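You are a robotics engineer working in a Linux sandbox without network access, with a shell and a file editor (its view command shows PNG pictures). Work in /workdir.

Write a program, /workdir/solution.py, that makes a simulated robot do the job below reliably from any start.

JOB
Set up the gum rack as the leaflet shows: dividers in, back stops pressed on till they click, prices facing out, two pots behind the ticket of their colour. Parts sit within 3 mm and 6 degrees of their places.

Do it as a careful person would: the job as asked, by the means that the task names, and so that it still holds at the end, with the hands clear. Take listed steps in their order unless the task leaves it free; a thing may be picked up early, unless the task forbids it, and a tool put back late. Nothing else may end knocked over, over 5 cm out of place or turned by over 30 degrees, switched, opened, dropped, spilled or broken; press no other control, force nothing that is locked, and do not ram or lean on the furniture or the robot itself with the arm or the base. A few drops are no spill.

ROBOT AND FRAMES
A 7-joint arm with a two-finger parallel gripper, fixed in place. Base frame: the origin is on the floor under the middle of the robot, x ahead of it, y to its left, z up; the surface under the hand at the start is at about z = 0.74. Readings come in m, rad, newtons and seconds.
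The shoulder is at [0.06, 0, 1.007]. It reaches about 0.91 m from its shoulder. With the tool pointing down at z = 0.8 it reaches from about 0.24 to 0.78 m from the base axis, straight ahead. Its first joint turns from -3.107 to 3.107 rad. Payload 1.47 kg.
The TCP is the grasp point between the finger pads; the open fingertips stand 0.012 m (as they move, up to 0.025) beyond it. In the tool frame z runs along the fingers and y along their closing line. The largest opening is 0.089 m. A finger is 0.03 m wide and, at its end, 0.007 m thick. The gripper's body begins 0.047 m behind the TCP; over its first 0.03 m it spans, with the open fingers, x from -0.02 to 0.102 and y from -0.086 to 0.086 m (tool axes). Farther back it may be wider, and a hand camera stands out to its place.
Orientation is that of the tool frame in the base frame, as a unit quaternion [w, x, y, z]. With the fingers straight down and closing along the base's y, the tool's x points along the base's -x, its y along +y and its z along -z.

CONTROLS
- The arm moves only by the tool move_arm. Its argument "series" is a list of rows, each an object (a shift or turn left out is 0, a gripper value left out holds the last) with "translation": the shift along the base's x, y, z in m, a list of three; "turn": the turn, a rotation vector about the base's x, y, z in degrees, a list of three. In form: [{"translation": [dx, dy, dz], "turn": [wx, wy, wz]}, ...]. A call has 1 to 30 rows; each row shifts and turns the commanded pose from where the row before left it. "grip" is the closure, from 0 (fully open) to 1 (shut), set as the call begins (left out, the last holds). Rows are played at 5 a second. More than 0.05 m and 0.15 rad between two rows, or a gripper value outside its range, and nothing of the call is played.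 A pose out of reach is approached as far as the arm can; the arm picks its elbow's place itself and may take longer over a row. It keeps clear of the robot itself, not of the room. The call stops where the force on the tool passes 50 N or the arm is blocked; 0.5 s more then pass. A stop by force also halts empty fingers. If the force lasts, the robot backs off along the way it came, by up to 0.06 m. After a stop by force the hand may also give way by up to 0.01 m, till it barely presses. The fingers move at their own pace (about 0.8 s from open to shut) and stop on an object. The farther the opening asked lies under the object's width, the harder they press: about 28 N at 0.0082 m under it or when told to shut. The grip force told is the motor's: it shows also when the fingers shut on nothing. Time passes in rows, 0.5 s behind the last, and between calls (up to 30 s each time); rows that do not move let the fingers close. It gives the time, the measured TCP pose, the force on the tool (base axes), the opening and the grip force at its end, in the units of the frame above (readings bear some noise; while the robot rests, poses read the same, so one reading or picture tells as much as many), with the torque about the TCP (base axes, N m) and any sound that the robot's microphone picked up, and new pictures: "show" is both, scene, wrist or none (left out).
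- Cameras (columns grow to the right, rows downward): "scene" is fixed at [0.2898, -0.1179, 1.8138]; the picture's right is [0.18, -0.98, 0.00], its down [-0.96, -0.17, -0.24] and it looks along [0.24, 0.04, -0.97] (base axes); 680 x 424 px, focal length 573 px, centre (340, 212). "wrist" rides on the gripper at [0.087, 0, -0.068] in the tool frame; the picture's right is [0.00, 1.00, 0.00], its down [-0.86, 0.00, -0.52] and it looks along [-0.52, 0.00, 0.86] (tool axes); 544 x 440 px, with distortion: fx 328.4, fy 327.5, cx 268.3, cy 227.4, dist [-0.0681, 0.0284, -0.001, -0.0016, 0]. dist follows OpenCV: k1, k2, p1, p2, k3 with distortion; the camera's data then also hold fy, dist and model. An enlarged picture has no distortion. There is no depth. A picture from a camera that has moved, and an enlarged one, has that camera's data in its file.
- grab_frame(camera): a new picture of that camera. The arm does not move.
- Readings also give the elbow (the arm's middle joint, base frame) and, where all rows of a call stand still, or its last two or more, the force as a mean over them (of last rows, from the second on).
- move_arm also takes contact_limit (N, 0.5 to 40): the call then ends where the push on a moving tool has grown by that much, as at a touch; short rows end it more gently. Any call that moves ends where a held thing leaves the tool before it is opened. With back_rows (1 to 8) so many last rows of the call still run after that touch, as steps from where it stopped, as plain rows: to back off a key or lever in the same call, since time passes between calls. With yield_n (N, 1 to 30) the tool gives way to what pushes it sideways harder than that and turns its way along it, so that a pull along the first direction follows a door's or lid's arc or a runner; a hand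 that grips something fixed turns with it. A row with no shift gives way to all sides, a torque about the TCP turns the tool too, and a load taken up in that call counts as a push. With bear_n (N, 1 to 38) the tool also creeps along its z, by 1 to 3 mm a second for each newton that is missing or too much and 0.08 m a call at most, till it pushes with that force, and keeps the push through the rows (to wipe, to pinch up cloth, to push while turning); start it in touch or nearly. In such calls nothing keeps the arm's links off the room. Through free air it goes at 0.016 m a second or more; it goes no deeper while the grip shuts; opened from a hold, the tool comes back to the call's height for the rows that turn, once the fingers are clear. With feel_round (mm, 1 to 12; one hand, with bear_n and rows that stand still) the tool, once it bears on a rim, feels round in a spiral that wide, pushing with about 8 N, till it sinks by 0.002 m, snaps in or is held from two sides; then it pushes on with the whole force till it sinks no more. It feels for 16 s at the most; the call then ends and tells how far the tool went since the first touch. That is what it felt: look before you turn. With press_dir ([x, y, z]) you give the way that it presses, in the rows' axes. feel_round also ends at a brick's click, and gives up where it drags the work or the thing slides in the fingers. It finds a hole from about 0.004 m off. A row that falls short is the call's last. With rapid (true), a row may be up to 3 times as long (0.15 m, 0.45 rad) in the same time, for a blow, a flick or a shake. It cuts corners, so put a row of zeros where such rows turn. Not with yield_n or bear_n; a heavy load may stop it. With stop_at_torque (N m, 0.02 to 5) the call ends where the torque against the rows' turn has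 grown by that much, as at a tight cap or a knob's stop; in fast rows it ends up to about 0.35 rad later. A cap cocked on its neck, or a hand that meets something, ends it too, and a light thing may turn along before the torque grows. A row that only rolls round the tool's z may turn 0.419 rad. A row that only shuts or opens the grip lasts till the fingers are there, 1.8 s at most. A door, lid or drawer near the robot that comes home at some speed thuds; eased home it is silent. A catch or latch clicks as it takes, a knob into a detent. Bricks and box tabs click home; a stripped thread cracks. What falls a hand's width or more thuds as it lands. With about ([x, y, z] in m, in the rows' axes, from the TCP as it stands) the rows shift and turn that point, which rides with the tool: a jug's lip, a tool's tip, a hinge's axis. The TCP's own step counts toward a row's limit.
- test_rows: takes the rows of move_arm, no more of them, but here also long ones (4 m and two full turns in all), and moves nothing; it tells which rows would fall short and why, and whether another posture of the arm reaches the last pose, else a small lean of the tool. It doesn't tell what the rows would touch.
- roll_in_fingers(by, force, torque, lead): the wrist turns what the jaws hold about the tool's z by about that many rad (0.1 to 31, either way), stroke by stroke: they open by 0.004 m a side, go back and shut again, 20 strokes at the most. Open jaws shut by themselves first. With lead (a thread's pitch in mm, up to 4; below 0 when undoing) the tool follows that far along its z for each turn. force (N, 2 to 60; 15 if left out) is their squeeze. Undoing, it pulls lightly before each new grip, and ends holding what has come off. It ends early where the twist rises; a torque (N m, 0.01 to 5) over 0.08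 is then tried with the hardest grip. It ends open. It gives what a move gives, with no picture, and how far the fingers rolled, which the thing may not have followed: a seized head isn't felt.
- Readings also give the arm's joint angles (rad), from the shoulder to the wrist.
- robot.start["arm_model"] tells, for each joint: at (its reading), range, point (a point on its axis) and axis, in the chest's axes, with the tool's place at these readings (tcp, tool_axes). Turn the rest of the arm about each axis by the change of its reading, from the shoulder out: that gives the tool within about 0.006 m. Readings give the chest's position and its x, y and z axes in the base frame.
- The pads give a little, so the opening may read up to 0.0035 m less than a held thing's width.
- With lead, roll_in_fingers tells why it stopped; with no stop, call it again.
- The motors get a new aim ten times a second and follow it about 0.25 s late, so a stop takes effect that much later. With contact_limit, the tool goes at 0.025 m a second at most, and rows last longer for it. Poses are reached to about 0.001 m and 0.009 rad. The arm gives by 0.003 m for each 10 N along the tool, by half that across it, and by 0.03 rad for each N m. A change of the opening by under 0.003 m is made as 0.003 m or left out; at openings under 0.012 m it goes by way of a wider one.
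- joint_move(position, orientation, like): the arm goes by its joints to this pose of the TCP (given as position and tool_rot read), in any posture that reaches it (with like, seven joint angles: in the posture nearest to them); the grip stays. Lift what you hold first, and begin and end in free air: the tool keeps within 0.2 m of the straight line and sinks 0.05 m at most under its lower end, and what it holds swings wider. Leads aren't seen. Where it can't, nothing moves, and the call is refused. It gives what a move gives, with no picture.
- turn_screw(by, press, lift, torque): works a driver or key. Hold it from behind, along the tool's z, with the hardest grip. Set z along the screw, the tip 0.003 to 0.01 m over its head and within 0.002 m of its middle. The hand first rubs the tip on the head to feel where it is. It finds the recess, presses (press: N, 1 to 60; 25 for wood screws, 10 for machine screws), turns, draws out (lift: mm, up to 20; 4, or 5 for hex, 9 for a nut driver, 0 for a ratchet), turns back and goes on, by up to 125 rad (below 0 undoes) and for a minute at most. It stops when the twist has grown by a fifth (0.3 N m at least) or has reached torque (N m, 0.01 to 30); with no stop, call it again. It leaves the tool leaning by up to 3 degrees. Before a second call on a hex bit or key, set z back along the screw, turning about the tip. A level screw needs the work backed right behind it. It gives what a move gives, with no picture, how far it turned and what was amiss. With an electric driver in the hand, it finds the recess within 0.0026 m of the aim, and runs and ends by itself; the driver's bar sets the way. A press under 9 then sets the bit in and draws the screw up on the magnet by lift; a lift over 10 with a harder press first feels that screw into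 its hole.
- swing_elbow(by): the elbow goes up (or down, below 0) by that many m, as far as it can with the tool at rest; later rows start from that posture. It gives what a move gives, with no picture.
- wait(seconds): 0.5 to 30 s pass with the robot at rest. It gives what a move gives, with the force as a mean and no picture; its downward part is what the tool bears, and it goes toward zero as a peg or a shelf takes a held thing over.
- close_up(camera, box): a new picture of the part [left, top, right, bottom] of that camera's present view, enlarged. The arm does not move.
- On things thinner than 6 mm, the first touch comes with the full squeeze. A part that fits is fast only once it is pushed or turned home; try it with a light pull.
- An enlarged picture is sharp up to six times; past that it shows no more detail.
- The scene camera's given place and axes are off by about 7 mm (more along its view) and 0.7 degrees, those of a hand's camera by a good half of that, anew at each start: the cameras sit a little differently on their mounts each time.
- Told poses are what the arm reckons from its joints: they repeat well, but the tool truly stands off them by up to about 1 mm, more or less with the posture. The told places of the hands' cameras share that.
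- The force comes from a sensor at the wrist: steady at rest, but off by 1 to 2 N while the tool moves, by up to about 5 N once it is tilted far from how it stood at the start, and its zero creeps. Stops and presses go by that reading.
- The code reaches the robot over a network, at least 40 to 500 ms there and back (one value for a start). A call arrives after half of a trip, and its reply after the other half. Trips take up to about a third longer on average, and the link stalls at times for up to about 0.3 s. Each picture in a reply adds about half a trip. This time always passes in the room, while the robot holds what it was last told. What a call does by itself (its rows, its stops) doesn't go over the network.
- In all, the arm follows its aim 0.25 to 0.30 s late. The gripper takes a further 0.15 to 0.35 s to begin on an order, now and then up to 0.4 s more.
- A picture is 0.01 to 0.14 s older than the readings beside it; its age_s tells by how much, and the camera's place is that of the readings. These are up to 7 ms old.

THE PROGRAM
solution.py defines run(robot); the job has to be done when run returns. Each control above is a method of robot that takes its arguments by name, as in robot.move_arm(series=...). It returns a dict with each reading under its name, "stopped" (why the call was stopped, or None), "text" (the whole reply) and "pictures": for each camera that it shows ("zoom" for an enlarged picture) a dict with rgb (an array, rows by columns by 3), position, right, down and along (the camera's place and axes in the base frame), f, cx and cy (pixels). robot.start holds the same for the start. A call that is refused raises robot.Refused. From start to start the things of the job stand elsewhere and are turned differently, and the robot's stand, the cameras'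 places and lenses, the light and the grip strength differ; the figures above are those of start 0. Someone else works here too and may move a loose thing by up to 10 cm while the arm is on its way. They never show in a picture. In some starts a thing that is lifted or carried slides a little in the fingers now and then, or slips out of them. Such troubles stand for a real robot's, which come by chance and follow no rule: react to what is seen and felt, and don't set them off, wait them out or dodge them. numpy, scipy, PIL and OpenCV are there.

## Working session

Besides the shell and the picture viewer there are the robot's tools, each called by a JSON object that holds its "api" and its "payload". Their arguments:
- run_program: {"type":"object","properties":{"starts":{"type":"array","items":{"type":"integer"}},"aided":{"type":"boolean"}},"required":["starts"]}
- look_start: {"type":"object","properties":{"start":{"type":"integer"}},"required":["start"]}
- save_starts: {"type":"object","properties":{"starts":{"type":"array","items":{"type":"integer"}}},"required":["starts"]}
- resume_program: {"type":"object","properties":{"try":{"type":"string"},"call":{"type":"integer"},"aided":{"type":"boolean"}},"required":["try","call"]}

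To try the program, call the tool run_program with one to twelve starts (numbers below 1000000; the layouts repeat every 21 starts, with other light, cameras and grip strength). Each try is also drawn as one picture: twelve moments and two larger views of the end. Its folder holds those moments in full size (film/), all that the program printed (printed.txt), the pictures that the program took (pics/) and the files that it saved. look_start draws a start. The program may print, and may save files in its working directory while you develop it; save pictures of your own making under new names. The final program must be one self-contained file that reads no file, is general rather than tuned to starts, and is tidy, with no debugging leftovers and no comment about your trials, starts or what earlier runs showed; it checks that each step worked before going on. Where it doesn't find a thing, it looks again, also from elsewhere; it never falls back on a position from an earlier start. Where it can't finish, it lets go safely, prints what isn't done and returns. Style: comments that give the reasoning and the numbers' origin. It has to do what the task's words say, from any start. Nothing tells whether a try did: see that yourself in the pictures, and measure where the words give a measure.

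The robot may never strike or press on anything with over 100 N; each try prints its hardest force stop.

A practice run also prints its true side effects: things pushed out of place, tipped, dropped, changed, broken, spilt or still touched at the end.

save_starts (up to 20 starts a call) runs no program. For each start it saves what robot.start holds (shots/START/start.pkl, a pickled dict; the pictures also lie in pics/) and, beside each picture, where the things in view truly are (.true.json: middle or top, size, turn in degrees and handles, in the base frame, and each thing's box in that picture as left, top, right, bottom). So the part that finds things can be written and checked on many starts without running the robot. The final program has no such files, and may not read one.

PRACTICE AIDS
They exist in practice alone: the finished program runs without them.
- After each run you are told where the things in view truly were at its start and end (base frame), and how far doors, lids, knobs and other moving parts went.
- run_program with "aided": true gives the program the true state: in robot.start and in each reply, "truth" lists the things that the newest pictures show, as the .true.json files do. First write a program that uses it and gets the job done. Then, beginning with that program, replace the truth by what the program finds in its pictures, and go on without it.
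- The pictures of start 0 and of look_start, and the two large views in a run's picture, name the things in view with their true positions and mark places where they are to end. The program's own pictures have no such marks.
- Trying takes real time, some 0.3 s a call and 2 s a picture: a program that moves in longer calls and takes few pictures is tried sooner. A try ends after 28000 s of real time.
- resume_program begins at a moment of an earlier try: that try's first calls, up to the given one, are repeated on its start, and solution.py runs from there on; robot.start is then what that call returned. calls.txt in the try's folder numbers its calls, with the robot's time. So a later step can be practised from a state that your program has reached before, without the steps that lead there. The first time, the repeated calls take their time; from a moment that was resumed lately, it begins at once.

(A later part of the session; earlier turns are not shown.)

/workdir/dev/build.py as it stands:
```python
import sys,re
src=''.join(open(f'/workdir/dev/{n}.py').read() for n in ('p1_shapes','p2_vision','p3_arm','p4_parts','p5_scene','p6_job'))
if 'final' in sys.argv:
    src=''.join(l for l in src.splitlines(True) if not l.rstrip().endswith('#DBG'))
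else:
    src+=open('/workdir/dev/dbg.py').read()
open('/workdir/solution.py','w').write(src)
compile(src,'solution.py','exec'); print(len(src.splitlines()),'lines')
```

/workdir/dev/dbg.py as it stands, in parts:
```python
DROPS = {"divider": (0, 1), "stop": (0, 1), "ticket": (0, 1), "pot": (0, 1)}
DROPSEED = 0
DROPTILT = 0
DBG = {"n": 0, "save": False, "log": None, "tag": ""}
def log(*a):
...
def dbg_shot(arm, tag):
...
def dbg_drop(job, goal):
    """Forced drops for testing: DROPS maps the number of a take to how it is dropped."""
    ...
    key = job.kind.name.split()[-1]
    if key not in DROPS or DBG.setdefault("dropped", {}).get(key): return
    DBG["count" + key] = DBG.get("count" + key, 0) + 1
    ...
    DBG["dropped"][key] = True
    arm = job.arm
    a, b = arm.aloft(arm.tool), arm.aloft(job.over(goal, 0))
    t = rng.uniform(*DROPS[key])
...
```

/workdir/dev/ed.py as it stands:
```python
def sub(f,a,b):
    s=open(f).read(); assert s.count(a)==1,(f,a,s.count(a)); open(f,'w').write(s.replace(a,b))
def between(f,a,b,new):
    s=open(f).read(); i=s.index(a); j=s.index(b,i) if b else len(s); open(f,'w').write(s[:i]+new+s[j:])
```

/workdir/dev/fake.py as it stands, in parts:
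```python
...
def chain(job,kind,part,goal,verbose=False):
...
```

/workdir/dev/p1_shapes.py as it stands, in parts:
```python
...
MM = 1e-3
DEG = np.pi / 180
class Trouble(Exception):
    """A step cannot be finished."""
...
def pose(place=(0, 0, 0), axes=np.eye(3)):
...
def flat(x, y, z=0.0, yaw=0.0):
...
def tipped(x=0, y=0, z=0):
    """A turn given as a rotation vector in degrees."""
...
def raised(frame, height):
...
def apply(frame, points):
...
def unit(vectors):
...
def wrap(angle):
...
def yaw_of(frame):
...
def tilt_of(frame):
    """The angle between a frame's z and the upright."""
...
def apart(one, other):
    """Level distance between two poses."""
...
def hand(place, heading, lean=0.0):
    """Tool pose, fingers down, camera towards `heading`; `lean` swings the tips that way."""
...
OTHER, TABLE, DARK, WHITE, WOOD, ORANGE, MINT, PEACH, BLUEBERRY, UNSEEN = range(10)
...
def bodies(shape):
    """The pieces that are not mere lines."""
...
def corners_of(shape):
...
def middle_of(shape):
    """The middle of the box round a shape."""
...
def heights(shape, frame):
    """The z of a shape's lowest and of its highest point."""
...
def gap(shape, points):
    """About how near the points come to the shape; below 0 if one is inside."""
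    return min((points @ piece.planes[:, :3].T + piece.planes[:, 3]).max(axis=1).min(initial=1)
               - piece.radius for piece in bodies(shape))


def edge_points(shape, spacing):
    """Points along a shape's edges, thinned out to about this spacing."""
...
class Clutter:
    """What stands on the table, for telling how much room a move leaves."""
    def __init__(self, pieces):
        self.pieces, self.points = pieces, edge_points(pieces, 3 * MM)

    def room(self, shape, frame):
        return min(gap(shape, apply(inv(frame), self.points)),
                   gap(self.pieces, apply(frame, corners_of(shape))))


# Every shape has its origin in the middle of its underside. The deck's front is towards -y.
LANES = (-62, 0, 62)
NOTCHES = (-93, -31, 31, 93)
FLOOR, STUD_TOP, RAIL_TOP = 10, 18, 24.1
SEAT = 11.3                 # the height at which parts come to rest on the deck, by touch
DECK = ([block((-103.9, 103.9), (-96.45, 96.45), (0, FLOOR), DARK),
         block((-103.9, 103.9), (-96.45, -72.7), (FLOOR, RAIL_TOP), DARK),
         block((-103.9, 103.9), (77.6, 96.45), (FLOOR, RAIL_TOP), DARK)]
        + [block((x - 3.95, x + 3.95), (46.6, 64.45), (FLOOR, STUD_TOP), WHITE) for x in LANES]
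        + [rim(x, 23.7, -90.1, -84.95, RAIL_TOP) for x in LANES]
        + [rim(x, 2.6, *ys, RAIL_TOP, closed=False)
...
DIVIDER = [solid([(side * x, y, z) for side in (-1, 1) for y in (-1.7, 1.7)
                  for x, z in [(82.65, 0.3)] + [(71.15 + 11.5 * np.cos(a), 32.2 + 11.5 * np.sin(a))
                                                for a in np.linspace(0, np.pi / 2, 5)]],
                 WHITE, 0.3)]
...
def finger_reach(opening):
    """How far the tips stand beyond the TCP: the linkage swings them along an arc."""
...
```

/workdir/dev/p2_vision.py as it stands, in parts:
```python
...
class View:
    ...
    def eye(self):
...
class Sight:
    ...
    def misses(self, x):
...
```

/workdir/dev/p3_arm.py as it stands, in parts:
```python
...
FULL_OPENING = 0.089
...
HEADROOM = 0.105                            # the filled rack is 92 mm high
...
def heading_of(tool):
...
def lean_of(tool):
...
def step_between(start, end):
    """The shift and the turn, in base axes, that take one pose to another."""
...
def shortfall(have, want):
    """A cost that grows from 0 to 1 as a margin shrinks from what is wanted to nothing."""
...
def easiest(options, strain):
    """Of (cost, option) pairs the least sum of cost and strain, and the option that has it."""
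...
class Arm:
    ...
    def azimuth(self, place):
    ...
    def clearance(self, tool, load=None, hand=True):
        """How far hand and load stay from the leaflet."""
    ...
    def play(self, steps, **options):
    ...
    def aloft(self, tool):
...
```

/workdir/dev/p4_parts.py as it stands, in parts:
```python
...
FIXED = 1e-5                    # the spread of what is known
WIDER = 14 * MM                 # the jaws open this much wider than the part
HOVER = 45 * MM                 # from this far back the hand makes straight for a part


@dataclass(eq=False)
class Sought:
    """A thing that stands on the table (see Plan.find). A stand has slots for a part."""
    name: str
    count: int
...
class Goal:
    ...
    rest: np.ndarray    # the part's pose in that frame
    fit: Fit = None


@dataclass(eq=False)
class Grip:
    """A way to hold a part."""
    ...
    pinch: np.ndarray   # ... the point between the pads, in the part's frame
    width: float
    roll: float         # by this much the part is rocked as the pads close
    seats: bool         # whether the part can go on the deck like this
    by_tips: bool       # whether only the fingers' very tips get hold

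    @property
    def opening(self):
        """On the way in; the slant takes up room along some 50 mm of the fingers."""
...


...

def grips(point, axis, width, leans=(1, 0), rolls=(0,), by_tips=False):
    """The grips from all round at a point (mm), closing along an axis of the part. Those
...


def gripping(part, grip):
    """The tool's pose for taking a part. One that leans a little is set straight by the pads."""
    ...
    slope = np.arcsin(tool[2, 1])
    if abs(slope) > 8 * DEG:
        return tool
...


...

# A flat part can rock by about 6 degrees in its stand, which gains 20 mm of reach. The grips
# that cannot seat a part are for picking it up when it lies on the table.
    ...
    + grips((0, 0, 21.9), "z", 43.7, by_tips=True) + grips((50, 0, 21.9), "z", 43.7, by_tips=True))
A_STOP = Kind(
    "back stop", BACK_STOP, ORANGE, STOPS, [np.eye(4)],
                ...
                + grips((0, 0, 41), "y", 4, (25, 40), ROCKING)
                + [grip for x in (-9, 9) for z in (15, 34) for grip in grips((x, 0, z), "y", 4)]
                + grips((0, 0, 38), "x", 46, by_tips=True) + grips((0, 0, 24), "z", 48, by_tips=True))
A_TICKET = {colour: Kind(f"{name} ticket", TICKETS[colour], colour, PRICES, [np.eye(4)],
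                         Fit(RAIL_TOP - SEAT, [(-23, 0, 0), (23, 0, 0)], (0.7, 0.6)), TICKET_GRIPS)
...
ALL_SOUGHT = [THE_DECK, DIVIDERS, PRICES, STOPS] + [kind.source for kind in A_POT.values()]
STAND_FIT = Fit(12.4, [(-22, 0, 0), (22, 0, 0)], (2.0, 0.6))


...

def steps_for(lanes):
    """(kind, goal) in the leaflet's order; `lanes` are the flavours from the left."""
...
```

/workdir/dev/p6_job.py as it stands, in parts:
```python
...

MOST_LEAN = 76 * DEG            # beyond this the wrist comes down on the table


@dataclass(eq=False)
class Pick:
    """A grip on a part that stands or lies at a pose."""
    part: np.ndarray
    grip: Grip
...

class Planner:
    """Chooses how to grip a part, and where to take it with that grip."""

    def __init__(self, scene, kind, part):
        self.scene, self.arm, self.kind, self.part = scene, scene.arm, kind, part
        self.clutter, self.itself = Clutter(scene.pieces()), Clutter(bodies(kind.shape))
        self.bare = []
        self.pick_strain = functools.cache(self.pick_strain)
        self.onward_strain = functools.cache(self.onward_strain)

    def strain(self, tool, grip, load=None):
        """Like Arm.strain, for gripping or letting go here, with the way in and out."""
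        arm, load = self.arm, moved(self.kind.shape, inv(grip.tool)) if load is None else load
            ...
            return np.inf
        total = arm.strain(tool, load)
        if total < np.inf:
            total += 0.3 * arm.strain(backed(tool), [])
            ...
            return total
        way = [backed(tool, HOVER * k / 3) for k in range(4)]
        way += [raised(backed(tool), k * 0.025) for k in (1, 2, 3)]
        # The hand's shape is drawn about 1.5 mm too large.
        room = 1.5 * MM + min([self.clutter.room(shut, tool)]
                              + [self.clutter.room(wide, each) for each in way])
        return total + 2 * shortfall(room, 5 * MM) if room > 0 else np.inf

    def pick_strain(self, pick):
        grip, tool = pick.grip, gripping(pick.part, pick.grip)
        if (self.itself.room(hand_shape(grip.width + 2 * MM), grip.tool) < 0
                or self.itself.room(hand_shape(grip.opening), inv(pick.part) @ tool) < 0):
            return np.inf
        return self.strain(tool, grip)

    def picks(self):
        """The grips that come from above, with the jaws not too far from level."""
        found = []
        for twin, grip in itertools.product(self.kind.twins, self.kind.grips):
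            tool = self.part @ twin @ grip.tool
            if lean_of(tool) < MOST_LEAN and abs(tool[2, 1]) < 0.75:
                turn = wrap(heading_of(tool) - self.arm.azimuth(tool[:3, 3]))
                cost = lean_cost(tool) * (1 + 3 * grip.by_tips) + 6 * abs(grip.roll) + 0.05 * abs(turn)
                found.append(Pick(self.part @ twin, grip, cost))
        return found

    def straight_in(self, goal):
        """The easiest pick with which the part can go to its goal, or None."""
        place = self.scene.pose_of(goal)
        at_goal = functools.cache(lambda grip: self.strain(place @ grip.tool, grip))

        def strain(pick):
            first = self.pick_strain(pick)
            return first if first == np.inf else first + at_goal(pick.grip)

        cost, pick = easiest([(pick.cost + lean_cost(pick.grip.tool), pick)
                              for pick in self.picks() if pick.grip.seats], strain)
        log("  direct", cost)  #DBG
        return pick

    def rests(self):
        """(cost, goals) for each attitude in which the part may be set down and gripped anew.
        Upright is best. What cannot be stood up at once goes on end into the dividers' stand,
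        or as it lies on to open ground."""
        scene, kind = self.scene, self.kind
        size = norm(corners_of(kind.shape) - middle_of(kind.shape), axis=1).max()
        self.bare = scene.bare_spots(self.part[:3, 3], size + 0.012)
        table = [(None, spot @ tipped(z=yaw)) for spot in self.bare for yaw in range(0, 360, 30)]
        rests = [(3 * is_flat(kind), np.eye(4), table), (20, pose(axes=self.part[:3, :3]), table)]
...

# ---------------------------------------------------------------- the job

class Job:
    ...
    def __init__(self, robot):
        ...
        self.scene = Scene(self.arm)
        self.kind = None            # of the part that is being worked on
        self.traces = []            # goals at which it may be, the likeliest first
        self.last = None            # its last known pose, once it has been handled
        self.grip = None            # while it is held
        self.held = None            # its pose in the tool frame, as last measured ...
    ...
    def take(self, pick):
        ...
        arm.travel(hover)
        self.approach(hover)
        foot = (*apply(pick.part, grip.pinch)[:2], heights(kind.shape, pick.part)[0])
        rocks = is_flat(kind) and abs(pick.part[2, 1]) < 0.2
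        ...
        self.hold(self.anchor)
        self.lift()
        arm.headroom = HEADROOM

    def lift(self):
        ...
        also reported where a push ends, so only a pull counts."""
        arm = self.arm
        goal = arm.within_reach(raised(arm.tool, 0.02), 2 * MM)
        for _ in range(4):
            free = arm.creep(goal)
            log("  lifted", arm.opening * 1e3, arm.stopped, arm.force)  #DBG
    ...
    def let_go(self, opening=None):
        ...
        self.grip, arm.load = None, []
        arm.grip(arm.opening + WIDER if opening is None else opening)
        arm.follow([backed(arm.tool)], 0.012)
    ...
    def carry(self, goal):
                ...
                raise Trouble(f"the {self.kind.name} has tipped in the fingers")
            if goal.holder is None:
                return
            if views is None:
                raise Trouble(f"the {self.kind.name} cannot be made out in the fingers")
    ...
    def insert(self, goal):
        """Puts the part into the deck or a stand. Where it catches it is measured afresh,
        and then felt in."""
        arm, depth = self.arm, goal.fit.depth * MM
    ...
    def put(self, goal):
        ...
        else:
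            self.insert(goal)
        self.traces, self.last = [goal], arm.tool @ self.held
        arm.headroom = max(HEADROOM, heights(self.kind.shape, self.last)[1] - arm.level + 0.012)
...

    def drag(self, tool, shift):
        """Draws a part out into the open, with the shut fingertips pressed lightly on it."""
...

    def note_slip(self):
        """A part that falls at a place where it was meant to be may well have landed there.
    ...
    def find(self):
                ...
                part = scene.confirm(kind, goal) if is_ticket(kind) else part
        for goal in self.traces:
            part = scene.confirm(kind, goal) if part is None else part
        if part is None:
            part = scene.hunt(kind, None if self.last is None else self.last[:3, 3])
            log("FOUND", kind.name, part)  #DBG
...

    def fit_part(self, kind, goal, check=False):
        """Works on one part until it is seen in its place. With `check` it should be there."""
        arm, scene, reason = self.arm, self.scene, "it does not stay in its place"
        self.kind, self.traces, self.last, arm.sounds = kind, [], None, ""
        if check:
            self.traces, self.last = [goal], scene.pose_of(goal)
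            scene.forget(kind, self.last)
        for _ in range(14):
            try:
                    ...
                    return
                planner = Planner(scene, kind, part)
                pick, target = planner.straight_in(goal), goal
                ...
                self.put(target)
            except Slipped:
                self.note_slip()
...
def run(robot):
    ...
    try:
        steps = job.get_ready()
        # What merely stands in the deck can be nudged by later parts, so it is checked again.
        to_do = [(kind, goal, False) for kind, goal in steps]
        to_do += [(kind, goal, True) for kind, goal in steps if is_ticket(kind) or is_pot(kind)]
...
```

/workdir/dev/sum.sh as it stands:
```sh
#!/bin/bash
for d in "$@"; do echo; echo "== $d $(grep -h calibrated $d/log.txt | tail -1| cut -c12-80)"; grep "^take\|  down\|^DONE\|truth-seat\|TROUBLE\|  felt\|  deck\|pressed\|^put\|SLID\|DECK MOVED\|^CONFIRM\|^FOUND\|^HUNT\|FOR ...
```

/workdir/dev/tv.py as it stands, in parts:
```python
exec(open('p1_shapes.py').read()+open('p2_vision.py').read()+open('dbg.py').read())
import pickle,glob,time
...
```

```bash
cd /workdir/dev && cat > e1.py <<'E'
from ed import *
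f='p4_parts.py'
sub(f,'''WIDER = 14 * MM                 # the jaws open this much wider than the part
''','''WIDER = 14                      # mm; the jaws open this much wider than the part
''')
sub(f,'''    fit: Fit = None


@dataclass(eq=False)
class Grip:''','''    fit: Fit = None     # if the part is to go in, and not merely to be set down


@dataclass(eq=False)
class Grip:''')
between(f,'''    width: float
    roll: float ''','''

@dataclass(eq=False)
class Kind''','''    width: float
    opening: float      # on the way in and out
    by_tips: bool       # whether only the fingers' very tips get hold
    roll: float = 0.0   # by this much the part is rocked as the pads close
    seats: bool = False     # whether the part can go on the deck like this
    cost: float = 0.0
''')
between(f,'def grips(','def gripping','''def grips(point, axis, width, leans=(1, 0), rolls=(0,), wider=WIDER, cost=0.0, by_tips=False):
    """The grips from all round at a point (mm), closing along an axis of the part. Those
    within `leans` (degrees from straight above) can seat it."""
    across = {"x": tipped(z=90), "y": np.eye(4), "z": tipped(x=90)}[axis]
    point, reach, found = np.array(point) * MM, finger_reach(width * MM), []
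    for heading, lean, roll in itertools.product((0, np.pi), range(-180, 180, 5), rolls):
        turn = across @ hand((0, 0, 0), heading, lean * DEG)
        pad = (0, 0, reach - 10 * MM)
        if by_tips:     # the part lies flat, so the tips just skim the table, nearly level
            pad = (14 * MM * np.sign(round(turn[1, 0] * turn[1, 2], 3)), 0, reach - 1.3 * MM)
            if abs(turn[1, 2]) < np.cos(11 * DEG):
                continue
        # A slant takes up room along some 50 mm of the fingers.
        opening = min((width + wider + 50 * abs(roll) * DEG) * MM, FULL_OPENING)
        found.append(Grip(pose(point) @ turn @ inv(pose(pad)), point, width * MM, opening, by_tips,
                          roll * DEG, leans[0] <= lean <= leans[1], cost + 6 * abs(roll) * DEG))
    return found


def edge_grips(point, axis, width, cost=0.0):
    """Grips by the edges of a flat part that lies, also with the jaws barely wider."""
    return (grips(point, axis, width, wider=10, cost=cost, by_tips=True)
            + grips(point, axis, width, wider=5, cost=cost + 0.5, by_tips=True))


''')
between(f,'# A flat part can rock','A_STOP =','''# A flat part can rock by about 6 degrees in its stand, which gains 20 mm of reach. The high
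# grips and those that cannot seat a part are for picking it up after a fall.
ROCKING = range(-6, 7, 2)
A_DIVIDER = Kind(
    "divider", DIVIDER, WHITE, DIVIDERS, [np.eye(4), HALF_TURN],
    Fit(RAIL_TOP - SEAT, [(-83, 0, 0), (83, 0, 0)], (0.8, 0.6)),
    grips((0, 0, 32), "y", 4, (-10, 40), ROCKING) + grips((0, 0, 38), "y", 4, (25, 40), ROCKING)
    + grips((0, 0, 40), "y", 4, (-10, 40), cost=0.8)
    + grips((0, 0, 46), "y", 4, (-5, 5), wider=8, cost=3)
    + [grip for x in (0, 35, 62) for grip in edge_grips((x, 0, 21.9), "z", 43.7, x / 100)])
''')
between(f,'''                + [grip for x in (-9, 9)''','A_TICKET =','''                + grips((0, 0, 42), "y", 4, (-10, 20), cost=0.8)
                + [grip for x in (-9, 9) for z in (15, 34) for grip in grips((x, 0, z), "y", 4)]
                + edge_grips((0, 0, 24), "x", 46) + edge_grips((0, 0, 24), "z", 48))
''')
sub(f,'''STAND_FIT = Fit(12.4, [(-22, 0, 0), (22, 0, 0)], (2.0, 0.6))
''','')
sub(f,'''def steps_for(lanes):''','''def leaning_places(holder, turn):
    """Goals for laying a flat part aslant over a side of the deck or a stand. The edge meets
    it 30 mm from its foot, beyond its middle, so that it stays leaning there when let go."""
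    goals = []
    for piece, yaw in itertools.product(bodies(holder.shape), range(0, 360, 90)):
        corners = apply(tipped(z=-yaw), piece.corners)
        low, high = corners.min(axis=0) - piece.radius, corners.max(axis=0) + piece.radius
        rest = flat(0, 0, high[2] + 1.5 * MM) @ tipped(x=-65) @ flat(0, -2 * MM, -30 * MM) @ turn
        goals += [Goal(holder, tipped(z=yaw) @ flat(x, low[1]), rest)
                  for x in np.arange(low[0] + 0.025, high[0] - 0.025, 0.014) if high[2] > 0.02]
    return goals


def steps_for(lanes):''')

f='p6_job.py'
between(f,'MOST_LEAN =','@dataclass','''MOST_LEAN = 76 * DEG            # beyond this the wrist comes down on the table
STEEP = 78 * DEG                # a flat part still leans safely at this slope; at 85 it rocks back
PUSHING = Grip(np.eye(4), np.zeros(3), 0.023, 0.025, True)
DRAGGING = Grip(np.eye(4), np.zeros(3), 0.0, 0.0, True)


''')
between(f,'class Planner:','    def strain(','''class Planner:
    """Chooses how to grip a part, and where to take it with that grip. `misses` are the tool's
    poses in earlier attempts that came to nothing."""

    def __init__(self, scene, kind, part, goal, misses=()):
        self.scene, self.arm, self.kind, self.part = scene, scene.arm, kind, part
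        self.goal, self.misses, self.bare = goal, misses, []
        self.clutter, self.itself = Clutter(scene.pieces()), Clutter(bodies(kind.shape))
        for name in ("pick_strain", "goal_strain", "onward_strain"):
            setattr(self, name, functools.cache(getattr(self, name)))

''')
between(f,'    def pick_strain(','# ---------------------------------------------------------------- the job','''    def pick_strain(self, pick):
        grip, tool = pick.grip, gripping(pick.part, pick.grip)
        if (self.itself.room(hand_shape(grip.width + 2 * MM), grip.tool) < 0
                or self.itself.room(hand_shape(grip.opening), inv(pick.part) @ tool) < 0):
            return np.inf
        return self.strain(tool, grip) + 2 * self.tried(tool)

    def goal_strain(self, goal, grip):
        return self.strain(self.scene.pose_of(goal) @ grip.tool, grip)

    def tried(self, tool):
        return sum(apart(tool, miss) < 0.015 and norm(step_between(tool, miss)[3:]) < 20 * DEG
                   for miss in self.misses)

    def picks(self, part):
        """The grips that come from above, with the jaws not too far from level."""
        found = []
        for twin, grip in itertools.product(self.kind.twins, self.kind.grips):
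            tool = part @ twin @ grip.tool
            if lean_of(tool) < MOST_LEAN and abs(tool[2, 1]) < 0.75:
                turn = wrap(heading_of(tool) - self.arm.azimuth(tool[:3, 3]))
                cost = grip.cost + lean_cost(tool) * (1 + 3 * grip.by_tips) + 0.05 * abs(turn)
                found.append(Pick(part @ twin, grip, cost))
        return found

    def straight_in(self, part):
        """(cost, pick): the easiest pick with which the part can go to its goal, or None."""
        def strain(pick):
            first = self.pick_strain(pick)
            return first if first == np.inf else first + self.goal_strain(self.goal, pick.grip)

        return easiest([(pick.cost + lean_cost(pick.grip.tool), pick)
                        for pick in self.picks(part) if pick.grip.seats], strain)

    def way_up(self, part):
        """(cost, (tool, shift)) for pushing the foot of a flat part that leans on something
        towards that prop, until it is steep enough to be gripped by its faces."""
        along, _, up = part[:3, :3].T
        if not is_flat(self.kind) or abs(along[2]) > 0.1 or not 0.35 < up[2] < 0.95:
            return np.inf, None
        foot = flat(*part[:2, 3], heights(self.kind.shape, part)[0], np.arctan2(-up[0], up[1]))
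        x, y, z = apply(inv(foot), self.clutter.points).T
        ahead = (np.abs(x) < 0.02) & (y > 0) & (y < 0.05) & (z > 3 * MM) & (z < 0.04)
        free = np.where(ahead, y - z / np.tan(STEEP) - 2 * MM, np.inf)
        if free.min() == np.inf or z[free.argmin()] < 0.018:    # over a low prop it would tip
            return np.inf, None
        facing = np.eye(4) if along @ foot[:3, 0] > 0 else HALF_TURN
        steep = foot @ flat(0, free.min()) @ tipped(x=STEEP / DEG - 90) @ facing
        # The fingers, 30 mm wide, start 8 mm short of the part and skim the ground by 1.5 mm.
        start = (0, -0.025, finger_reach(PUSHING.opening) + 1.5 * MM)
        shift = (free.min() + 8 * MM) * foot[:3, 1]
        cost, tool = easiest(
            [(0, foot @ hand(start, side * np.pi / 2)) for side in (-1, 1)],
            lambda tool: np.inf if self.tried(tool) else
            max(self.strain(tool, PUSHING, []), self.strain(pose(shift) @ tool, PUSHING, [])))
        cost += 0 if tool is None else self.straight_in(steep)[0]
        return cost, (tool, shift) if cost < np.inf else None

    def rests(self):
        """(cost, goals) for each attitude in which the part may be set down and gripped anew.
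        Upright is best; the last resort is to lay it on open ground as it lies."""
        kind = self.kind
        size = norm(corners_of(kind.shape) - middle_of(kind.shape), axis=1).max()
        self.bare = self.scene.bare_spots(self.part[:3, 3], size + 0.012)
        turns = [(0, np.eye(4)), (12, pose(axes=settled(kind.shape, self.part)[:3, :3]))]
        walls = []
        if is_flat(kind):
            # One that lies is leant on something. One that is the wrong way up is let fall on
            # its back, so that a ticket shows its label.
            walls = [(1, [goal for holder in (DIVIDERS, PRICES, THE_DECK)
                          for goal in leaning_places(holder, turn)])
                     for turn in (np.eye(4), HALF_TURN)]
            turns += [(6, tipped(x=-25) @ tipped(y=angle))
                      for angle in ((90, 180, 270) if is_ticket(kind) else [180])]
        else:
            # Let go from such a tilt, half of what topples them, they rock back on to their feet.
            tilt = 10 if is_pot(kind) else 20
            turns += [(0.6, tipped(*turn)) for turn in ((tilt, 0), (-tilt, 0), (0, tilt), (0, -tilt))]
        return walls + [(cost, [Goal(None, spot @ tipped(z=yaw), resting(kind.shape, turn))
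                                for spot in self.bare for yaw in range(0, 360, 30)])
                        for cost, turn in turns if self.bare]

    def best_goal(self, grip, goals):
        """(cost, goal): the best of these places to leave the part with this grip."""
        options = []
        for goal in goals:
            place = self.scene.pose_of(goal)
            out, top = place[:2, 3] - self.arm.shoulder[:2], place[:2, 2] * (goal.holder is None)
            if apart(place, self.part) > 0.015 or np.abs(place - self.part)[:3, 2].max() > 0.3:
                # The next grip will come from the part's top, which had better face the robot.
                options.append((0.5 * apart(place, self.part) + 0.8 * (top @ unit(out) + norm(top)),
                                goal))

        def strain(goal):
            first = self.goal_strain(goal, grip)
            return first if first == np.inf else first + self.onward_strain(goal)

        return easiest(options, strain)

    def onward_strain(self, goal):
        """The strain of getting hold of the part again there."""
        shape, place = self.kind.shape, self.scene.pose_of(goal)
        if goal.holder is None:
            return min(2.0, max(self.arm.strain(goal.seat @ hand((0, 0, 0.05), heading), [])
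                                for heading in (0, np.pi)))
        if self.clutter.room(shape, place) < MM:
            return np.inf
        return self.way_up(raised(place, self.arm.level - heights(shape, place)[0]))[0]

    def by_way_of_rest(self, held=None):
        """(pick, goal) for setting the part down in a better way; `held` if it is in hand."""
        rests = self.rests()
        best_goal = functools.cache(lambda grip, rest: self.best_goal(grip, rests[rest][1]))
        options = [(pick.cost + cost + lean_cost(goals[0].rest @ pick.grip.tool), (pick, rest))
                   for pick in ([held] if held else self.picks(self.part))
                   for rest, (cost, goals) in enumerate(rests)
                   if lean_of(goals[0].rest @ pick.grip.tool) < MOST_LEAN]

        def strain(option):
            pick, rest = option
            first = 0.0 if held else self.pick_strain(pick)
            return first if first == np.inf else first + best_goal(pick.grip, rest)[0]

        cost, option = easiest(options, strain)
        log("  by rest", cost, len(options), option and option[1])  #DBG
        return (option[0], best_goal(option[0].grip, option[1])[1]) if option else (None, None)

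    def touching(self, tool):
        """The pose, lowered until the shut fingers meet the part."""
        while (self.itself.room(hand_shape(0.0), inv(self.part) @ tool) > MM
               and tool[2, 3] > self.arm.level):
            tool = raised(tool, -MM)
        return tool

    def way_out(self):
        """(tool, shift) for dragging a part that is too hemmed in or too far to be gripped."""
        arm, shape, part = self.arm, self.kind.shape, self.part
        middle, top = apply(part, middle_of(shape)), heights(shape, part)[1]
        own = [np.arctan2(axis[1], axis[0]) + turn
               for axis in part[:3, :3].T if abs(axis[2]) < 0.7 for turn in (0, np.pi)]
        ways = []
        for angle, length in itertools.product([*own, *ALL_ROUND], (0.02, 0.04, 0.08, 0.12)):
            shift = length * np.array([np.cos(angle), np.sin(angle), 0])
            rooms = [min(self.clutter.room(shape, place), arm.clearance(place, shape, hand=False))
                     for place in (pose(shift * t) @ part for t in np.linspace(0, 1, 13))]
            if min(rooms) > min(rooms[0], 3 * MM) - MM:
                onward = min((apart(pose(middle + shift), spot) for spot in self.bare), default=1)
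                ways.append((2 * shortfall(rooms[-1], 0.03) + 6 * onward, shift))
        spots = [middle + x * MM * part[:3, 0] for x in ((0, -50, 50) if self.kind is A_DIVIDER else [0])]
        tools = [(lean + 0.1 * abs(wrap(turn)) + 5 * norm(spot - middle),
                  self.touching(hand((*spot[:2], top), arm.azimuth(spot) + turn, lean)
                                @ flat(0, 0, -finger_reach(0) - 0.02)))
                 for spot in spots for turn in np.arange(-90, 91, 30) * DEG
                 for lean in np.arange(0, 46, 15) * DEG]
        _, option = easiest(
            [(one + other + self.tried(tool), (tool, shift)) for one, tool in tools for other, shift in ways],
            lambda option: max(self.strain(pose(option[1] * t) @ option[0], DRAGGING, [])
                               for t in (0, 0.5, 1)))
        if option is None:
            raise Trouble(f"there is no way to move the {self.kind.name}")
        return option


''')
sub(f,'''        self.kind = None            # of the part that is being worked on
''','''        self.kind = None            # of the part that is being worked on
        self.goal = None            # its place in the rack
        self.misses = []            # the tool's poses in attempts since it was last in hand
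''')
sub(f,'''        self.approach(hover)
        foot =''','''        self.misses.append(gripping(pick.part, grip))
        self.approach(hover)
        foot =''')
sub(f,'''        self.lift()
        arm.headroom = HEADROOM
''','''        self.lift()
        arm.headroom, self.misses = HEADROOM, []
''')
sub(f,"arm.opening + WIDER if","arm.opening + WIDER * MM if")
sub(f,'''        arm = self.arm
        aim = apply(self.foot(goal)''','''        arm = self.arm
        if self.grip.by_tips:       # held like that, it cannot slide without falling
            return None
        aim = apply(self.foot(goal)''')
sub(f,'''            if goal.holder is None:
                return
            if views is None:''','''            if goal.fit is None:
                return
            if views is None:''')
sub(f,'''        """Puts the part into the deck or a stand. Where it catches it is measured afresh,
        and then felt in."""''','''        """Puts the part into the deck. Where it catches it is measured afresh, and then felt in."""''')
between(f,'''        if goal.holder is None:
            self.carry(goal)''','''        else:
            self.insert''','''        if goal.fit is None:
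            self.carry(goal)
            if not arm.creep(self.over(goal, 0.02)):
                self.lift()
                raise Trouble("the table is not bare there")
            self.see_held(goal)
            arm.creep(self.over(goal, 0.012))
            if goal.holder:         # a stand would slide away before the touch is felt
                arm.creep(self.over(goal, 0), 2 * MM)
            else:
                self.lower(goal, 0.012)
            dbg_shot(arm, "rest")  #DBG
''')
between(f,'    def drag(','    def note_slip','''    def shove(self, tool, shift, grip):
        """Moves a part without gripping it: pushes it along the ground, or drags it with the
        shut fingertips pressed lightly on it."""
        arm = self.arm
        log("DRAG" if grip is DRAGGING else "PUSH", self.kind.name, tool, shift * 1e3)  #DBG
        arm.grip(grip.opening)
        arm.travel(tool)
        self.misses.append(tool)
        self.approach(raised(tool, 0.012))
        self.traces = []
        if grip is PUSHING:
            arm.creep(tool, 2 * MM)
            arm.creep(pose(shift) @ arm.tool, 2 * MM)
            dbg_shot(arm, "push")  #DBG
            arm.follow([pose(-5 * MM * unit(shift)) @ arm.tool], 2 * MM)
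        elif not arm.creep(raised(tool, -0.015), 2 * MM):
            count = min(30, int(norm(shift) / (2 * MM)))
            arm.play([np.r_[shift / count, 0, 0, 0]] * count, bear_n=3, press_dir=[0, 0, -1])
            dbg_shot(arm, "drag")  #DBG
        self.last = pose(shift) @ self.last
        arm.follow([raised(arm.tool, 0.01)], 3 * MM)
        arm.follow([arm.aloft(arm.tool)])
        arm.grip(FULL_OPENING)

    def set_aside(self):
        """Frees the hand by setting the held part down at a safe place."""
        part, grip = self.arm.tool @ self.held, replace(self.grip, tool=inv(self.held))
        _, goal = Planner(self.scene, self.kind, part, self.goal).by_way_of_rest(Pick(part, grip))
        if goal is None:
            raise Trouble(f"there is no place to set the {self.kind.name} down")
        self.put(goal)

''')
sub(f,'''        for goal in self.traces:
            part = scene.confirm(kind, goal) if part is None else part
''','''        for goal in self.traces:
            if part is None and tilt_of(scene.pose_of(goal)) < 8 * DEG:
                part = scene.confirm(kind, goal)
''')
between(f,'''                planner = Planner(scene, kind, part)''','''            except Slipped:''','''                self.advance(part)
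''')
sub(f,'''    def fit_part(self''','''    def advance(self, part):
        """Puts the part in, or else does what brings that nearer."""
        planner = Planner(self.scene, self.kind, part, self.goal, self.misses)
        pick, target = planner.straight_in(part)[1], self.goal
        if pick is None:
            self.last, (_, push) = part, planner.way_up(part)
            if push:
                return self.shove(*push, PUSHING)
            pick, target = planner.by_way_of_rest()
        # After three attempts in vain, a fallen part is shifted for a fresh start.
        if pick is None or self.last is not None and len(self.misses) % 4 == 3:
            return self.shove(*planner.way_out(), DRAGGING)
        if target.holder and target.fit is None:
            self.scene.visit(target.holder)
        self.take(pick)
        dbg_drop(self, self.goal)  #DBG
        self.put(target)

    def fit_part(self''')
sub(f,'''        self.kind, self.traces, self.last, arm.sounds = kind, [], None, ""
''','''        self.kind, self.goal, self.traces, self.last = kind, goal, [], None
        self.misses, arm.sounds = [], ""
''')
sub(f,"for _ in range(14):","for _ in range(20):")
sub(f,'''        steps = job.get_ready()
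''','''        steps = job.get_ready()
        steps = dbg_steps(steps)  #DBG
''')
f='dbg.py'
sub(f,'DROPSEED = 0','DROPSEED = 0\nDROPMAX = 4\nONLY = ()')
between(f,'''    if key not in DROPS or''','''    arm = job.arm
    a, b''','''    done = DBG.setdefault("dropped", {}).setdefault(key, [])
    if key not in DROPS or job.goal in done or len(done) >= DROPMAX or job.last is None: return
    DBG["count" + key] = DBG.get("count" + key, 0) + 1
    rng = np.random.default_rng(int(abs(job.arm.tool[0, 3]) * 1e5) + DROPSEED + DBG["takes"])
    if DROPMAX == 1 and rng.random() > 0.5 and DBG["count" + key] < 3: return
    done.append(job.goal)
''')
open(f,'a').write('''def dbg_steps(steps):
    return [s for s in steps if not ONLY or s[0].name.split()[-1] in ONLY]
''')
E
python3 e1.py && python3 build.py && cat tk.py tplan2.py fake.py | head -120; grep -c DRAG sum.sh
```

```text
2287 lines
import pickle,types,time,glob
exec(''.join(open(f'/workdir/dev/{n}.py').read() for n in ('p1_shapes','p2_vision','p3_arm','p4_parts','p5_scene','p6_job','dbg')))
np.set_printoptions(precision=2,suppress=True,linewidth=150)
rb=types.SimpleNamespace(start=pickle.load(open('/workdir/shots/3/start.pkl','rb')))
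job=Job(rb); arm=job.arm
exec(open('/workdir/dev/fake.py').read())
log=quiet
run=sys.argv[1]; which=sys.argv[2]; n=int(sys.argv[3])
rng=np.random.default_rng(int(re.sub(r'\D','',run[-2:])))
LY={'s':(5,[tipped(y=90),tipped(y=-90),tipped(x=90),tipped(x=-54.8)]),'d':(1,[tipped(x=90),tipped(x=-90)]),'t':(8,[tipped(x=90),tipped(x=-90)]),'p':(12,[tipped(x=90)])}
for w in which:
    k,turns=LY[w]
    for i in range(n):
        job=load(run); steps=steps_for([MINT,PEACH,BLUEBERRY])
        for kind,goal in steps[:k]:
            fresh(job,kind); job.scene.inside[THE_DECK].append((kind.shape,goal.seat))
        kind,goal=steps[k]
        if w=='s' and i>=4:
            job=load(run)
            for kd,goal2 in steps[:6]:
                fresh(job,kd); job.scene.inside[THE_DECK].append((kd.shape,goal2.seat))
            kind,goal=steps[6]
        src=fresh(job,kind); dst=job.scene.pose_of(goal)
        cl=Clutter(job.scene.pieces()); turn=turns[i%len(turns)]
        for _ in range(3000):
            t=rng.uniform(0,1)**3; xy=src[:2,3]*(1-t)+dst[:2,3]*t+rng.normal(0,0.03+_*1e-4,2)
            part=flat(*xy,0.74,rng.uniform(0,7))@resting(kind.shape,turn)
            if cl.room(kind.shape,part)>2*MM and gap(LEAFLET,apply(inv(job.arm.leaflet)@part,corners_of(kind.shape)))>0: break
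        print(run[-2:],w,i%len(turns),'out%.2f room%.0f'%(norm(xy-(0.06,0)),cl.room(kind.shape,part)*1e3),' > '.join(chain(job,kind,part,goal,True)),flush=True)
exec(open('/workdir/dev/tk.py').read())
import re,sys
def poses(line):
    return [twist(np.r_[np.array(a.split(),float)*MM,np.array(b.split(),float)*DEG]) for a,b in re.findall(r'<([^|>]*)\|([^>]*)>',line)]
def load(run):
    job=Job(rb); sc=job.scene
    L=open(run+'/log.txt').read().splitlines()
    for s in ALL_SOUGHT:
        line=next(l for l in L if l.startswith('survey '+s.name))
        sc.spots[s]=[flat(*p[:2,3],0.74,yaw_of(p)) for p in poses(line)[:s.count]]
    job.arm.leaflet=poses(next(l for l in L if l.startswith('leaflet')))[0]
    sc.inside[PRICES]=[(TICKETS[c],s) for c,s in zip(FLAVOURS,TICKET_SLOTS)]
    def bare(near,radius):
        pts=np.vstack([p.points for p in sc.pieces()])[::5,:2]
        out=[]
        for x in np.arange(0.3,0.7,0.02):
            for y in np.arange(-0.55,0.55,0.02):
                if abs(np.hypot(x-0.06,y)-0.485)<0.135 and norm(pts-(x,y),axis=1).min()>radius+0.01 and norm(near[:2]-(x,y))>radius+0.02 and x>0.28+radius*0.5: out.append((-norm(near[:2]-(x,y)),flat(x,y,0.74)))
        return [p for _,p in distinct(out,0.07)[:5]]
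    sc.bare_spots=bare; sc.take_stock=lambda s:None
    return job
quiet=lambda *a:None
def chain(job,kind,part,goal,verbose=False):
    sc=job.scene; out=[]
    for _ in range(5):
        t=time.time(); pl=Planner(sc,kind,part); pick,target=pl.straight_in(goal),goal
        if pick is None:
            try: pick,target=pl.by_way_of_rest()
            except Trouble: out.append('NOWAY'); return out
        place=sc.pose_of(target)
        a,b=pl.pick_strain(pick),pl.strain(place@pick.grip.tool,pick.grip)
        out.append('%s%.0f/%.0f%s[%.1f,%.1f]'%('' if target is goal else ('T' if target.holder is None else 'S')+'%.0f:'%(tilt_of(place)/DEG),lean_of(pick.part@pick.grip.tool)/DEG,lean_of(place@pick.grip.tool)/DEG,('p%s'%(pick.grip.pinch*1e3).round().astype(int)+'w%.0f'%(pick.grip.width*1e3)).replace('[ ','[').replace('  ',' ').replace('  ',' ').replace(' ',',') if verbose else '',a,b)+(' %.0fs'%(time.time()-t) if time.time()-t>3 else ''))
        if target is goal: return out
        part=place
        if not is_flat(kind) and tilt_of(part)<25*DEG: part=flat(*part[:2,3],0.74,yaw_of(part))
    return out+['LOOP']
def fresh(job,kind):
    sc=job.scene
    if is_flat(kind): c=[sc.frame(kind.source)@p for s,p in sc.inside[kind.source] if s is kind.shape]
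    else: c=sc.spots[kind.source]
    part=min(c,key=lambda p:norm(p[:2,3])); sc.forget(kind,part); return part
1
```

```bash
cd /workdir/dev && cat > e2.py <<'E'
from ed import *
f='p6_job.py'
between(f,'''        _, option = easiest(
            [(one + other''','''

# ---------------------------------------------------------------- the job''','''        return easiest(
            [(one + other + self.tried(tool), (tool, shift)) for one, tool in tools for other, shift in ways],
            lambda option: max(self.strain(pose(option[1] * t) @ option[0], DRAGGING, [])
                               for t in (0, 0.5, 1)))[1]
''')
sub(f,'''for dragging a part that is too hemmed in or too far to be gripped."""''','''for dragging a part that is hemmed in or too far off, or None."""''')
between(f,'''        if pick is None:
            self.last, (_, push)''','''        if target.holder and''','''        if pick is None:
            if push := planner.way_up(part)[1]:
                return self.shove(part, *push, PUSHING)
            pick, target = planner.by_way_of_rest()
        # After three attempts in vain, a fallen part is shifted for a fresh start.
        if pick is None or self.last is not None and len(self.misses) % 4 == 3:
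            if drag := planner.way_out():
                return self.shove(part, *drag, DRAGGING)
        if pick is None:
            raise Trouble(f"there is no way to move the {self.kind.name}")
''')
sub(f,"def shove(self, tool, shift, grip):","def shove(self, part, tool, shift, grip):")
sub(f,'''        self.traces = []
        if grip is PUSHING''','''        self.traces, self.last = [], pose(shift) @ part
        if grip is PUSHING''')
sub(f,'''        self.last = pose(shift) @ self.last
''','')
f='fake.py'
between(f,'def chain(','def fresh','''def chain(job,kind,part,goal,verbose=False):
    sc=job.scene; out=[]
    for _ in range(6):
        t=time.time(); pl=Planner(sc,kind,part,goal); pick,target=pl.straight_in(part)[1],goal
        tm=lambda:(' %.0fs'%(time.time()-t) if time.time()-t>4 else '')
        if pick is None:
            c,push=pl.way_up(part)
            if push:
                out.append('PUSH%.0f[%.1f]'%(norm(push[1])*1e3,c)+tm()); up=part[:3,2]
                foot=flat(*part[:2,3],0.7404,np.arctan2(-up[0],up[1]))
                part=foot@flat(0,norm(push[1])-8*MM)@tipped(x=-12)@(np.eye(4) if part[:3,0]@foot[:3,0]>0 else HALF_TURN); continue
            pick,target=pl.by_way_of_rest()
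        if pick is None:
            d=pl.way_out()
            if d is None: return out+['NOWAY'+tm()]
            out.append('DRAG%.0f/%.0f'%(norm(d[1])*1e3,lean_of(d[0])/DEG)+tm()); part=pose(d[1])@part; continue
        place=sc.pose_of(target)
        a,b=pl.pick_strain(pick),pl.strain(place@pick.grip.tool,pick.grip)
        out.append('%s%.0f/%.0f%s[%.1f,%.1f]'%('' if target is goal else ('T' if target.holder is None else 'W'+target.holder.name[:2])+'%.0f:'%(tilt_of(place)/DEG),lean_of(pick.part@pick.grip.tool)/DEG,lean_of(place@pick.grip.tool)/DEG,('p%s'%(pick.grip.pinch*1e3).round().astype(int)+'w%.0f'%(pick.grip.width*1e3)).replace('[ ','[').replace('  ',' ').replace('  ',' ').replace(' ',',') if verbose else '',a,b)+tm())
        if target is goal: return out
        part=place
        if target.holder: W=sc.frame(target.holder)@target.seat@flat(0,0,0.0224); part=W@tipped(x=23)@inv(W)@raised(part,-0.0015)
        if not is_flat(kind) and tilt_of(part)<25*DEG: part=flat(*part[:2,3],0.74,yaw_of(part))
    return out+['LOOP']
''')
E
python3 e2.py && python3 build.py && export OMP_NUM_THREADS=1 OPENBLAS_NUM_THREADS=1 && (timeout 500 python3 tplan2.py ../runs/013_start42 dt 3 & timeout 500 python3 tplan2.py ../runs/013_start47 dt 3; wait) 2>&1 | cut -c1-220
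```

```text
2285 lines
42 d 0 out0.35 room12 Wdi65:0/25p[35,0,22]w44[0.0,0.0] 388s > PUSH23[1.1] 20s > 12/0p[0,0,40]w4[0.0,0.0] 5s
```

```bash
cd /workdir/dev && cat > e3.py <<'E'
from ed import *
f='p6_job.py'
between(f,'''        total = arm.strain(tool, load)
''','''    def pick_strain''','''        way = [backed(tool, HOVER * k / 3) for k in range(4)]
        way += [raised(backed(tool), k * 0.025) for k in (1, 2, 3)]
        room = np.inf
        for shape, place in [(shut, tool)] + [(wide, place) for place in way]:
            room = min(room, self.clutter.room(shape, place) + 1.5 * MM)    # it is drawn too large
            if room < 0:
                return np.inf
        return (arm.strain(tool, load) + 0.3 * arm.strain(backed(tool), [])
                + 2 * shortfall(room, 5 * MM))

''')
between(f,'''    def picks(self, part):''','''    def straight_in''','''    def picks(self, part, grips):
        """Those of the grips that come from above, with the jaws not too far from level."""
        found, tools = [], np.array([grip.tool for grip in grips])
        for twin in self.kind.twins:
            for grip, tool in zip(grips, part @ twin @ tools):
                slope = abs(tool[2, 1])
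                if -tool[2, 2] > np.cos(MOST_LEAN) and slope < (np.sin(SLIGHT) if grip.roll else 0.75):
                    turn = wrap(heading_of(tool) - self.arm.azimuth(tool[:3, 3]))
                    cost = grip.cost + lean_cost(tool) * (1 + 3 * grip.by_tips) + 0.05 * abs(turn)
                    found.append(Pick(part @ twin, grip, cost))
        return found

''')
sub(f,'''        return easiest([(pick.cost + lean_cost(pick.grip.tool), pick)
                        for pick in self.picks(part) if pick.grip.seats], strain)''','''        picks = self.picks(part, [grip for grip in self.kind.grips if grip.seats])
        return easiest([(pick.cost + lean_cost(pick.grip.tool), pick) for pick in picks], strain)''')
sub(f,"else self.picks(self.part))","else self.picks(self.part, self.kind.grips))")
sub(f,'''            first = self.pick_strain(pick)
            return first if first == np.inf else first + self.goal_strain(self.goal, pick.grip)''','''            there = self.goal_strain(self.goal, pick.grip)
            return there if there == np.inf else there + self.pick_strain(pick)''')
f='p4_parts.py'
sub(f,"if abs(slope) > 8 * DEG:","if abs(slope) > SLIGHT:")
sub(f,"HOVER = 45","SLIGHT = 8 * DEG                # a part that leans less than this counts as upright\nHOVER = 45")
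sub('p6_job.py',"< 8 * DEG:\n                part = scene.confirm","< SLIGHT:\n                part = scene.confirm")
E
python3 e3.py && python3 build.py && export OMP_NUM_THREADS=1 OPENBLAS_NUM_THREADS=1 && timeout 550 python3 -m cProfile -o /tmp/prof tplan2.py ../runs/013_start42 d 1 | cut -c1-220; python3 -c "
import pstats; pstats.Stats('/tmp/prof').sort_stats('cumtime').print_stats(28)" | grep -v "^$" | cut -c1-130 | tail -30
```

```text
2285 lines
42 d 0 out0.35 room12 Wdi65:0/25p[35,0,22]w44[0.0,0.0] 162s > PUSH23[1.1] 5s > 12/0p[0,0,40]w4[0.0,0.0]
   List reduced from 2272 to 28 due to restriction <28>
   ncalls  tottime  percall  cumtime  percall filename:lineno(function)
    386/1    0.039    0.000  169.529  169.529 {built-in method builtins.exec}
        1    0.004    0.004  169.529  169.529 tplan2.py:1(<module>)
        1    0.000    0.000  167.928  167.928 <string>:23(chain)
    146/6    0.014    0.000  167.601   27.933 <string>:728(easiest)
     5318    0.182    0.000  166.187    0.031 <string>:1574(strain)
        1    0.001    0.001  162.039  162.039 <string>:1700(by_way_of_rest)
       64    0.001    0.000  161.904    2.530 <string>:1709(strain)
       34    0.000    0.000  159.413    4.689 <string>:1703(<lambda>)
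       34    0.017    0.001  159.413    4.689 <string>:1673(best_goal)
     3400    0.022    0.000  159.312    0.047 <string>:1684(strain)
    26452    0.174    0.000  153.435    0.006 <string>:207(room)
   133956    0.369    0.000  149.676    0.001 {built-in method builtins.min}
    57915    0.092    0.000  149.513    0.003 <string>:189(gap)
  1468052   40.951    0.000  148.995    0.000 <string>:191(<genexpr>)
     3531    0.037    0.000  133.641    0.038 <string>:1597(goal_strain)
  3187693  106.937    0.000  106.937    0.000 {method 'reduce' of 'numpy.ufunc' objects}
  1428379    0.565    0.000  105.314    0.000 {method 'max' of 'numpy.ndarray' objects}
       74    0.011    0.000   33.571    0.454 <string>:1625(way_up)
      131    0.002    0.000   33.383    0.255 <string>:1690(onward_strain)
       38    0.005    0.000   30.261    0.796 <string>:1616(straight_in)
     1519    0.012    0.000   30.121    0.020 <string>:1618(strain)
     1583    0.025    0.000   24.866    0.016 <string>:1590(pick_strain)
     5010    0.067    0.000   11.557    0.002 <string>:847(strain)
     5010    0.431    0.000   10.084    0.002 <string>:822(posture)
      125    0.001    0.000    8.554    0.068 <string>:1644(<lambda>)
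    26439    1.635    0.000    5.579    0.000 <string>:811(links)
   360268    3.199    0.000    3.244    0.000 <string>:60(apply)
```

```bash
cd /workdir/dev && cat > e4.py <<'E'
from ed import *
f='p1_shapes.py'
sub(f,'''    return min((points @ piece.planes[:, :3].T + piece.planes[:, 3]).max(axis=1).min(initial=1)
               - piece.radius for piece in bodies(shape))''','''    return min(((piece.planes[:, :3] @ points.T + piece.planes[:, 3:]).max(axis=0).min(initial=1)
                - piece.radius for piece in bodies(shape)), default=1)''')
between(f,'''        self.pieces, self.points = pieces, edge''','''

# Every shape has''','''        self.pieces, self.points = pieces, edge_points(pieces, 3 * MM)
        self.lows = np.array([piece.corners.min(axis=0) for piece in pieces])
        self.highs = np.array([piece.corners.max(axis=0) for piece in pieces])

    def room(self, shape, frame, enough=6 * MM):
        """How far a shape at this pose stays from it all, counted up to `enough`."""
        room = enough
        for piece in bodies(shape):
            corners = apply(frame, piece.corners)
            low, high = corners.min(axis=0) - enough, corners.max(axis=0) + enough
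            near = np.flatnonzero(((self.lows < high) & (self.highs > low)).all(axis=1))
            if len(near):
                points = self.points[((self.points > low) & (self.points < high)).all(axis=1)]
                room = min(room, gap([piece], apply(inv(frame), points)),
                           gap([self.pieces[i] for i in near], corners))
        return room
''')
f='p6_job.py'
sub(f,'''            first = self.goal_strain(goal, grip)
            return first if first == np.inf else first + self.onward_strain(goal)''','''            onward = self.onward_strain(goal)
            return onward if onward == np.inf else onward + self.goal_strain(goal, grip)''')
sub(f,"min(self.clutter.room(shape, place), arm.clearance","min(self.clutter.room(shape, place, 0.03), arm.clearance")
E
python3 e4.py && python3 build.py && export OMP_NUM_THREADS=1 OPENBLAS_NUM_THREADS=1 && (timeout 550 python3 tplan2.py ../runs/013_start42 dt 3 & timeout 550 python3 tplan2.py ../runs/013_start47 dt 3; wait) 2>&1 | cut -c1-220
```

```text
2296 lines
42 d 0 out0.35 room6 Wdi65:0/25p[35,0,22]w44[0.0,0.0] 8s > PUSH23[1.1] > 12/0p[0,0,40]w4[0.0,0.0]
47 d 0 out0.37 room5 Wdi65:0/25p[35,0,22]w44[0.2,0.0] 11s > PUSH23[1.1] > 12/0p[0,0,40]w4[0.0,0.0]
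42 d 1 out0.58 room6 Wdi65:0/25p[62,0,22]w44[0.5,0.3] > PUSH23[1.1] > 12/0p[0,0,40]w4[0.0,0.0]
47 d 1 out0.67 room6 Wdi65:0/25p[0,0,22]w44[0.8,0.0] 11s > PUSH23[1.1] > 12/0p[0,0,40]w4[0.0,0.0]
42 d 0 out0.33 room6 Wdi65:0/25p[35,0,22]w44[0.1,0.0] 10s > PUSH23[1.1] > 12/0p[0,0,40]w4[0.0,0.0]
42 t 0 out0.48 room5 Wde65:0/25p[0,0,24]w46[0.0,0.1] > PUSH24[1.1] > 12/0p[0,0,42]w4[0.0,0.0]
47 d 0 out0.52 room3 DRAG120/0 > Wdi65:0/25p[62,0,22]w44[0.1,0.6] 5s > PUSH23[1.1] > 12/0p[0,0,40]w4[0.0,0.0]
42 t 1 out0.64 room6 Wdi65:0/25p[0,0,24]w46[0.0,0.0] 4s > PUSH23[1.1] > 12/0p[0,0,42]w4[0.0,0.0]
47 t 0 out0.45 room2 Wde65:0/25p[0,0,24]w48[0.0,0.1] > PUSH24[1.1] > 12/0p[0,0,42]w4[0.0,0.0]
42 t 0 out0.65 room6 Wde65:0/25p[0,0,24]w48[0.0,0.0] > PUSH24[1.1] > 12/0p[0,0,42]w4[0.0,0.0]
47 t 1 out0.46 room6 Wdi65:0/25p[0,0,24]w48[0.0,0.4] 5s > PUSH23[1.1] > 12/0p[0,0,42]w4[0.0,0.0]
47 t 0 out0.47 room6 Wdi65:0/25p[0,0,24]w48[0.0,0.0] 6s > PUSH23[1.1] > 12/0p[0,0,42]w4[0.0,0.0]
```

```bash
cd /workdir/dev && sed -i 's/^DROPS = .*/DROPS = {"divider": (0, 0.8), "ticket": (0, 0.8)}/; s/^ONLY = .*/ONLY = ("divider",)/' dbg.py && python3 - <<'E'
from ed import *
s=open('sum.sh').read()
print('/^DRAG/' in s)
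s=s.replace('/^DRAG/{printf " DRAG"}','/^DRAG/{printf " DRAG"} /^PUSH/{printf " PUSH"}').replace('/^put/{if($2!="deck")printf " REST-%s/%d",$2,$NF}','/^put/{if($2!="deck"||$NF>20)printf " REST-%s/%d",$2,$NF}')
open('sum.sh','w').write(s)
E
python3 build.py
```

```text
True
2296 lines
```

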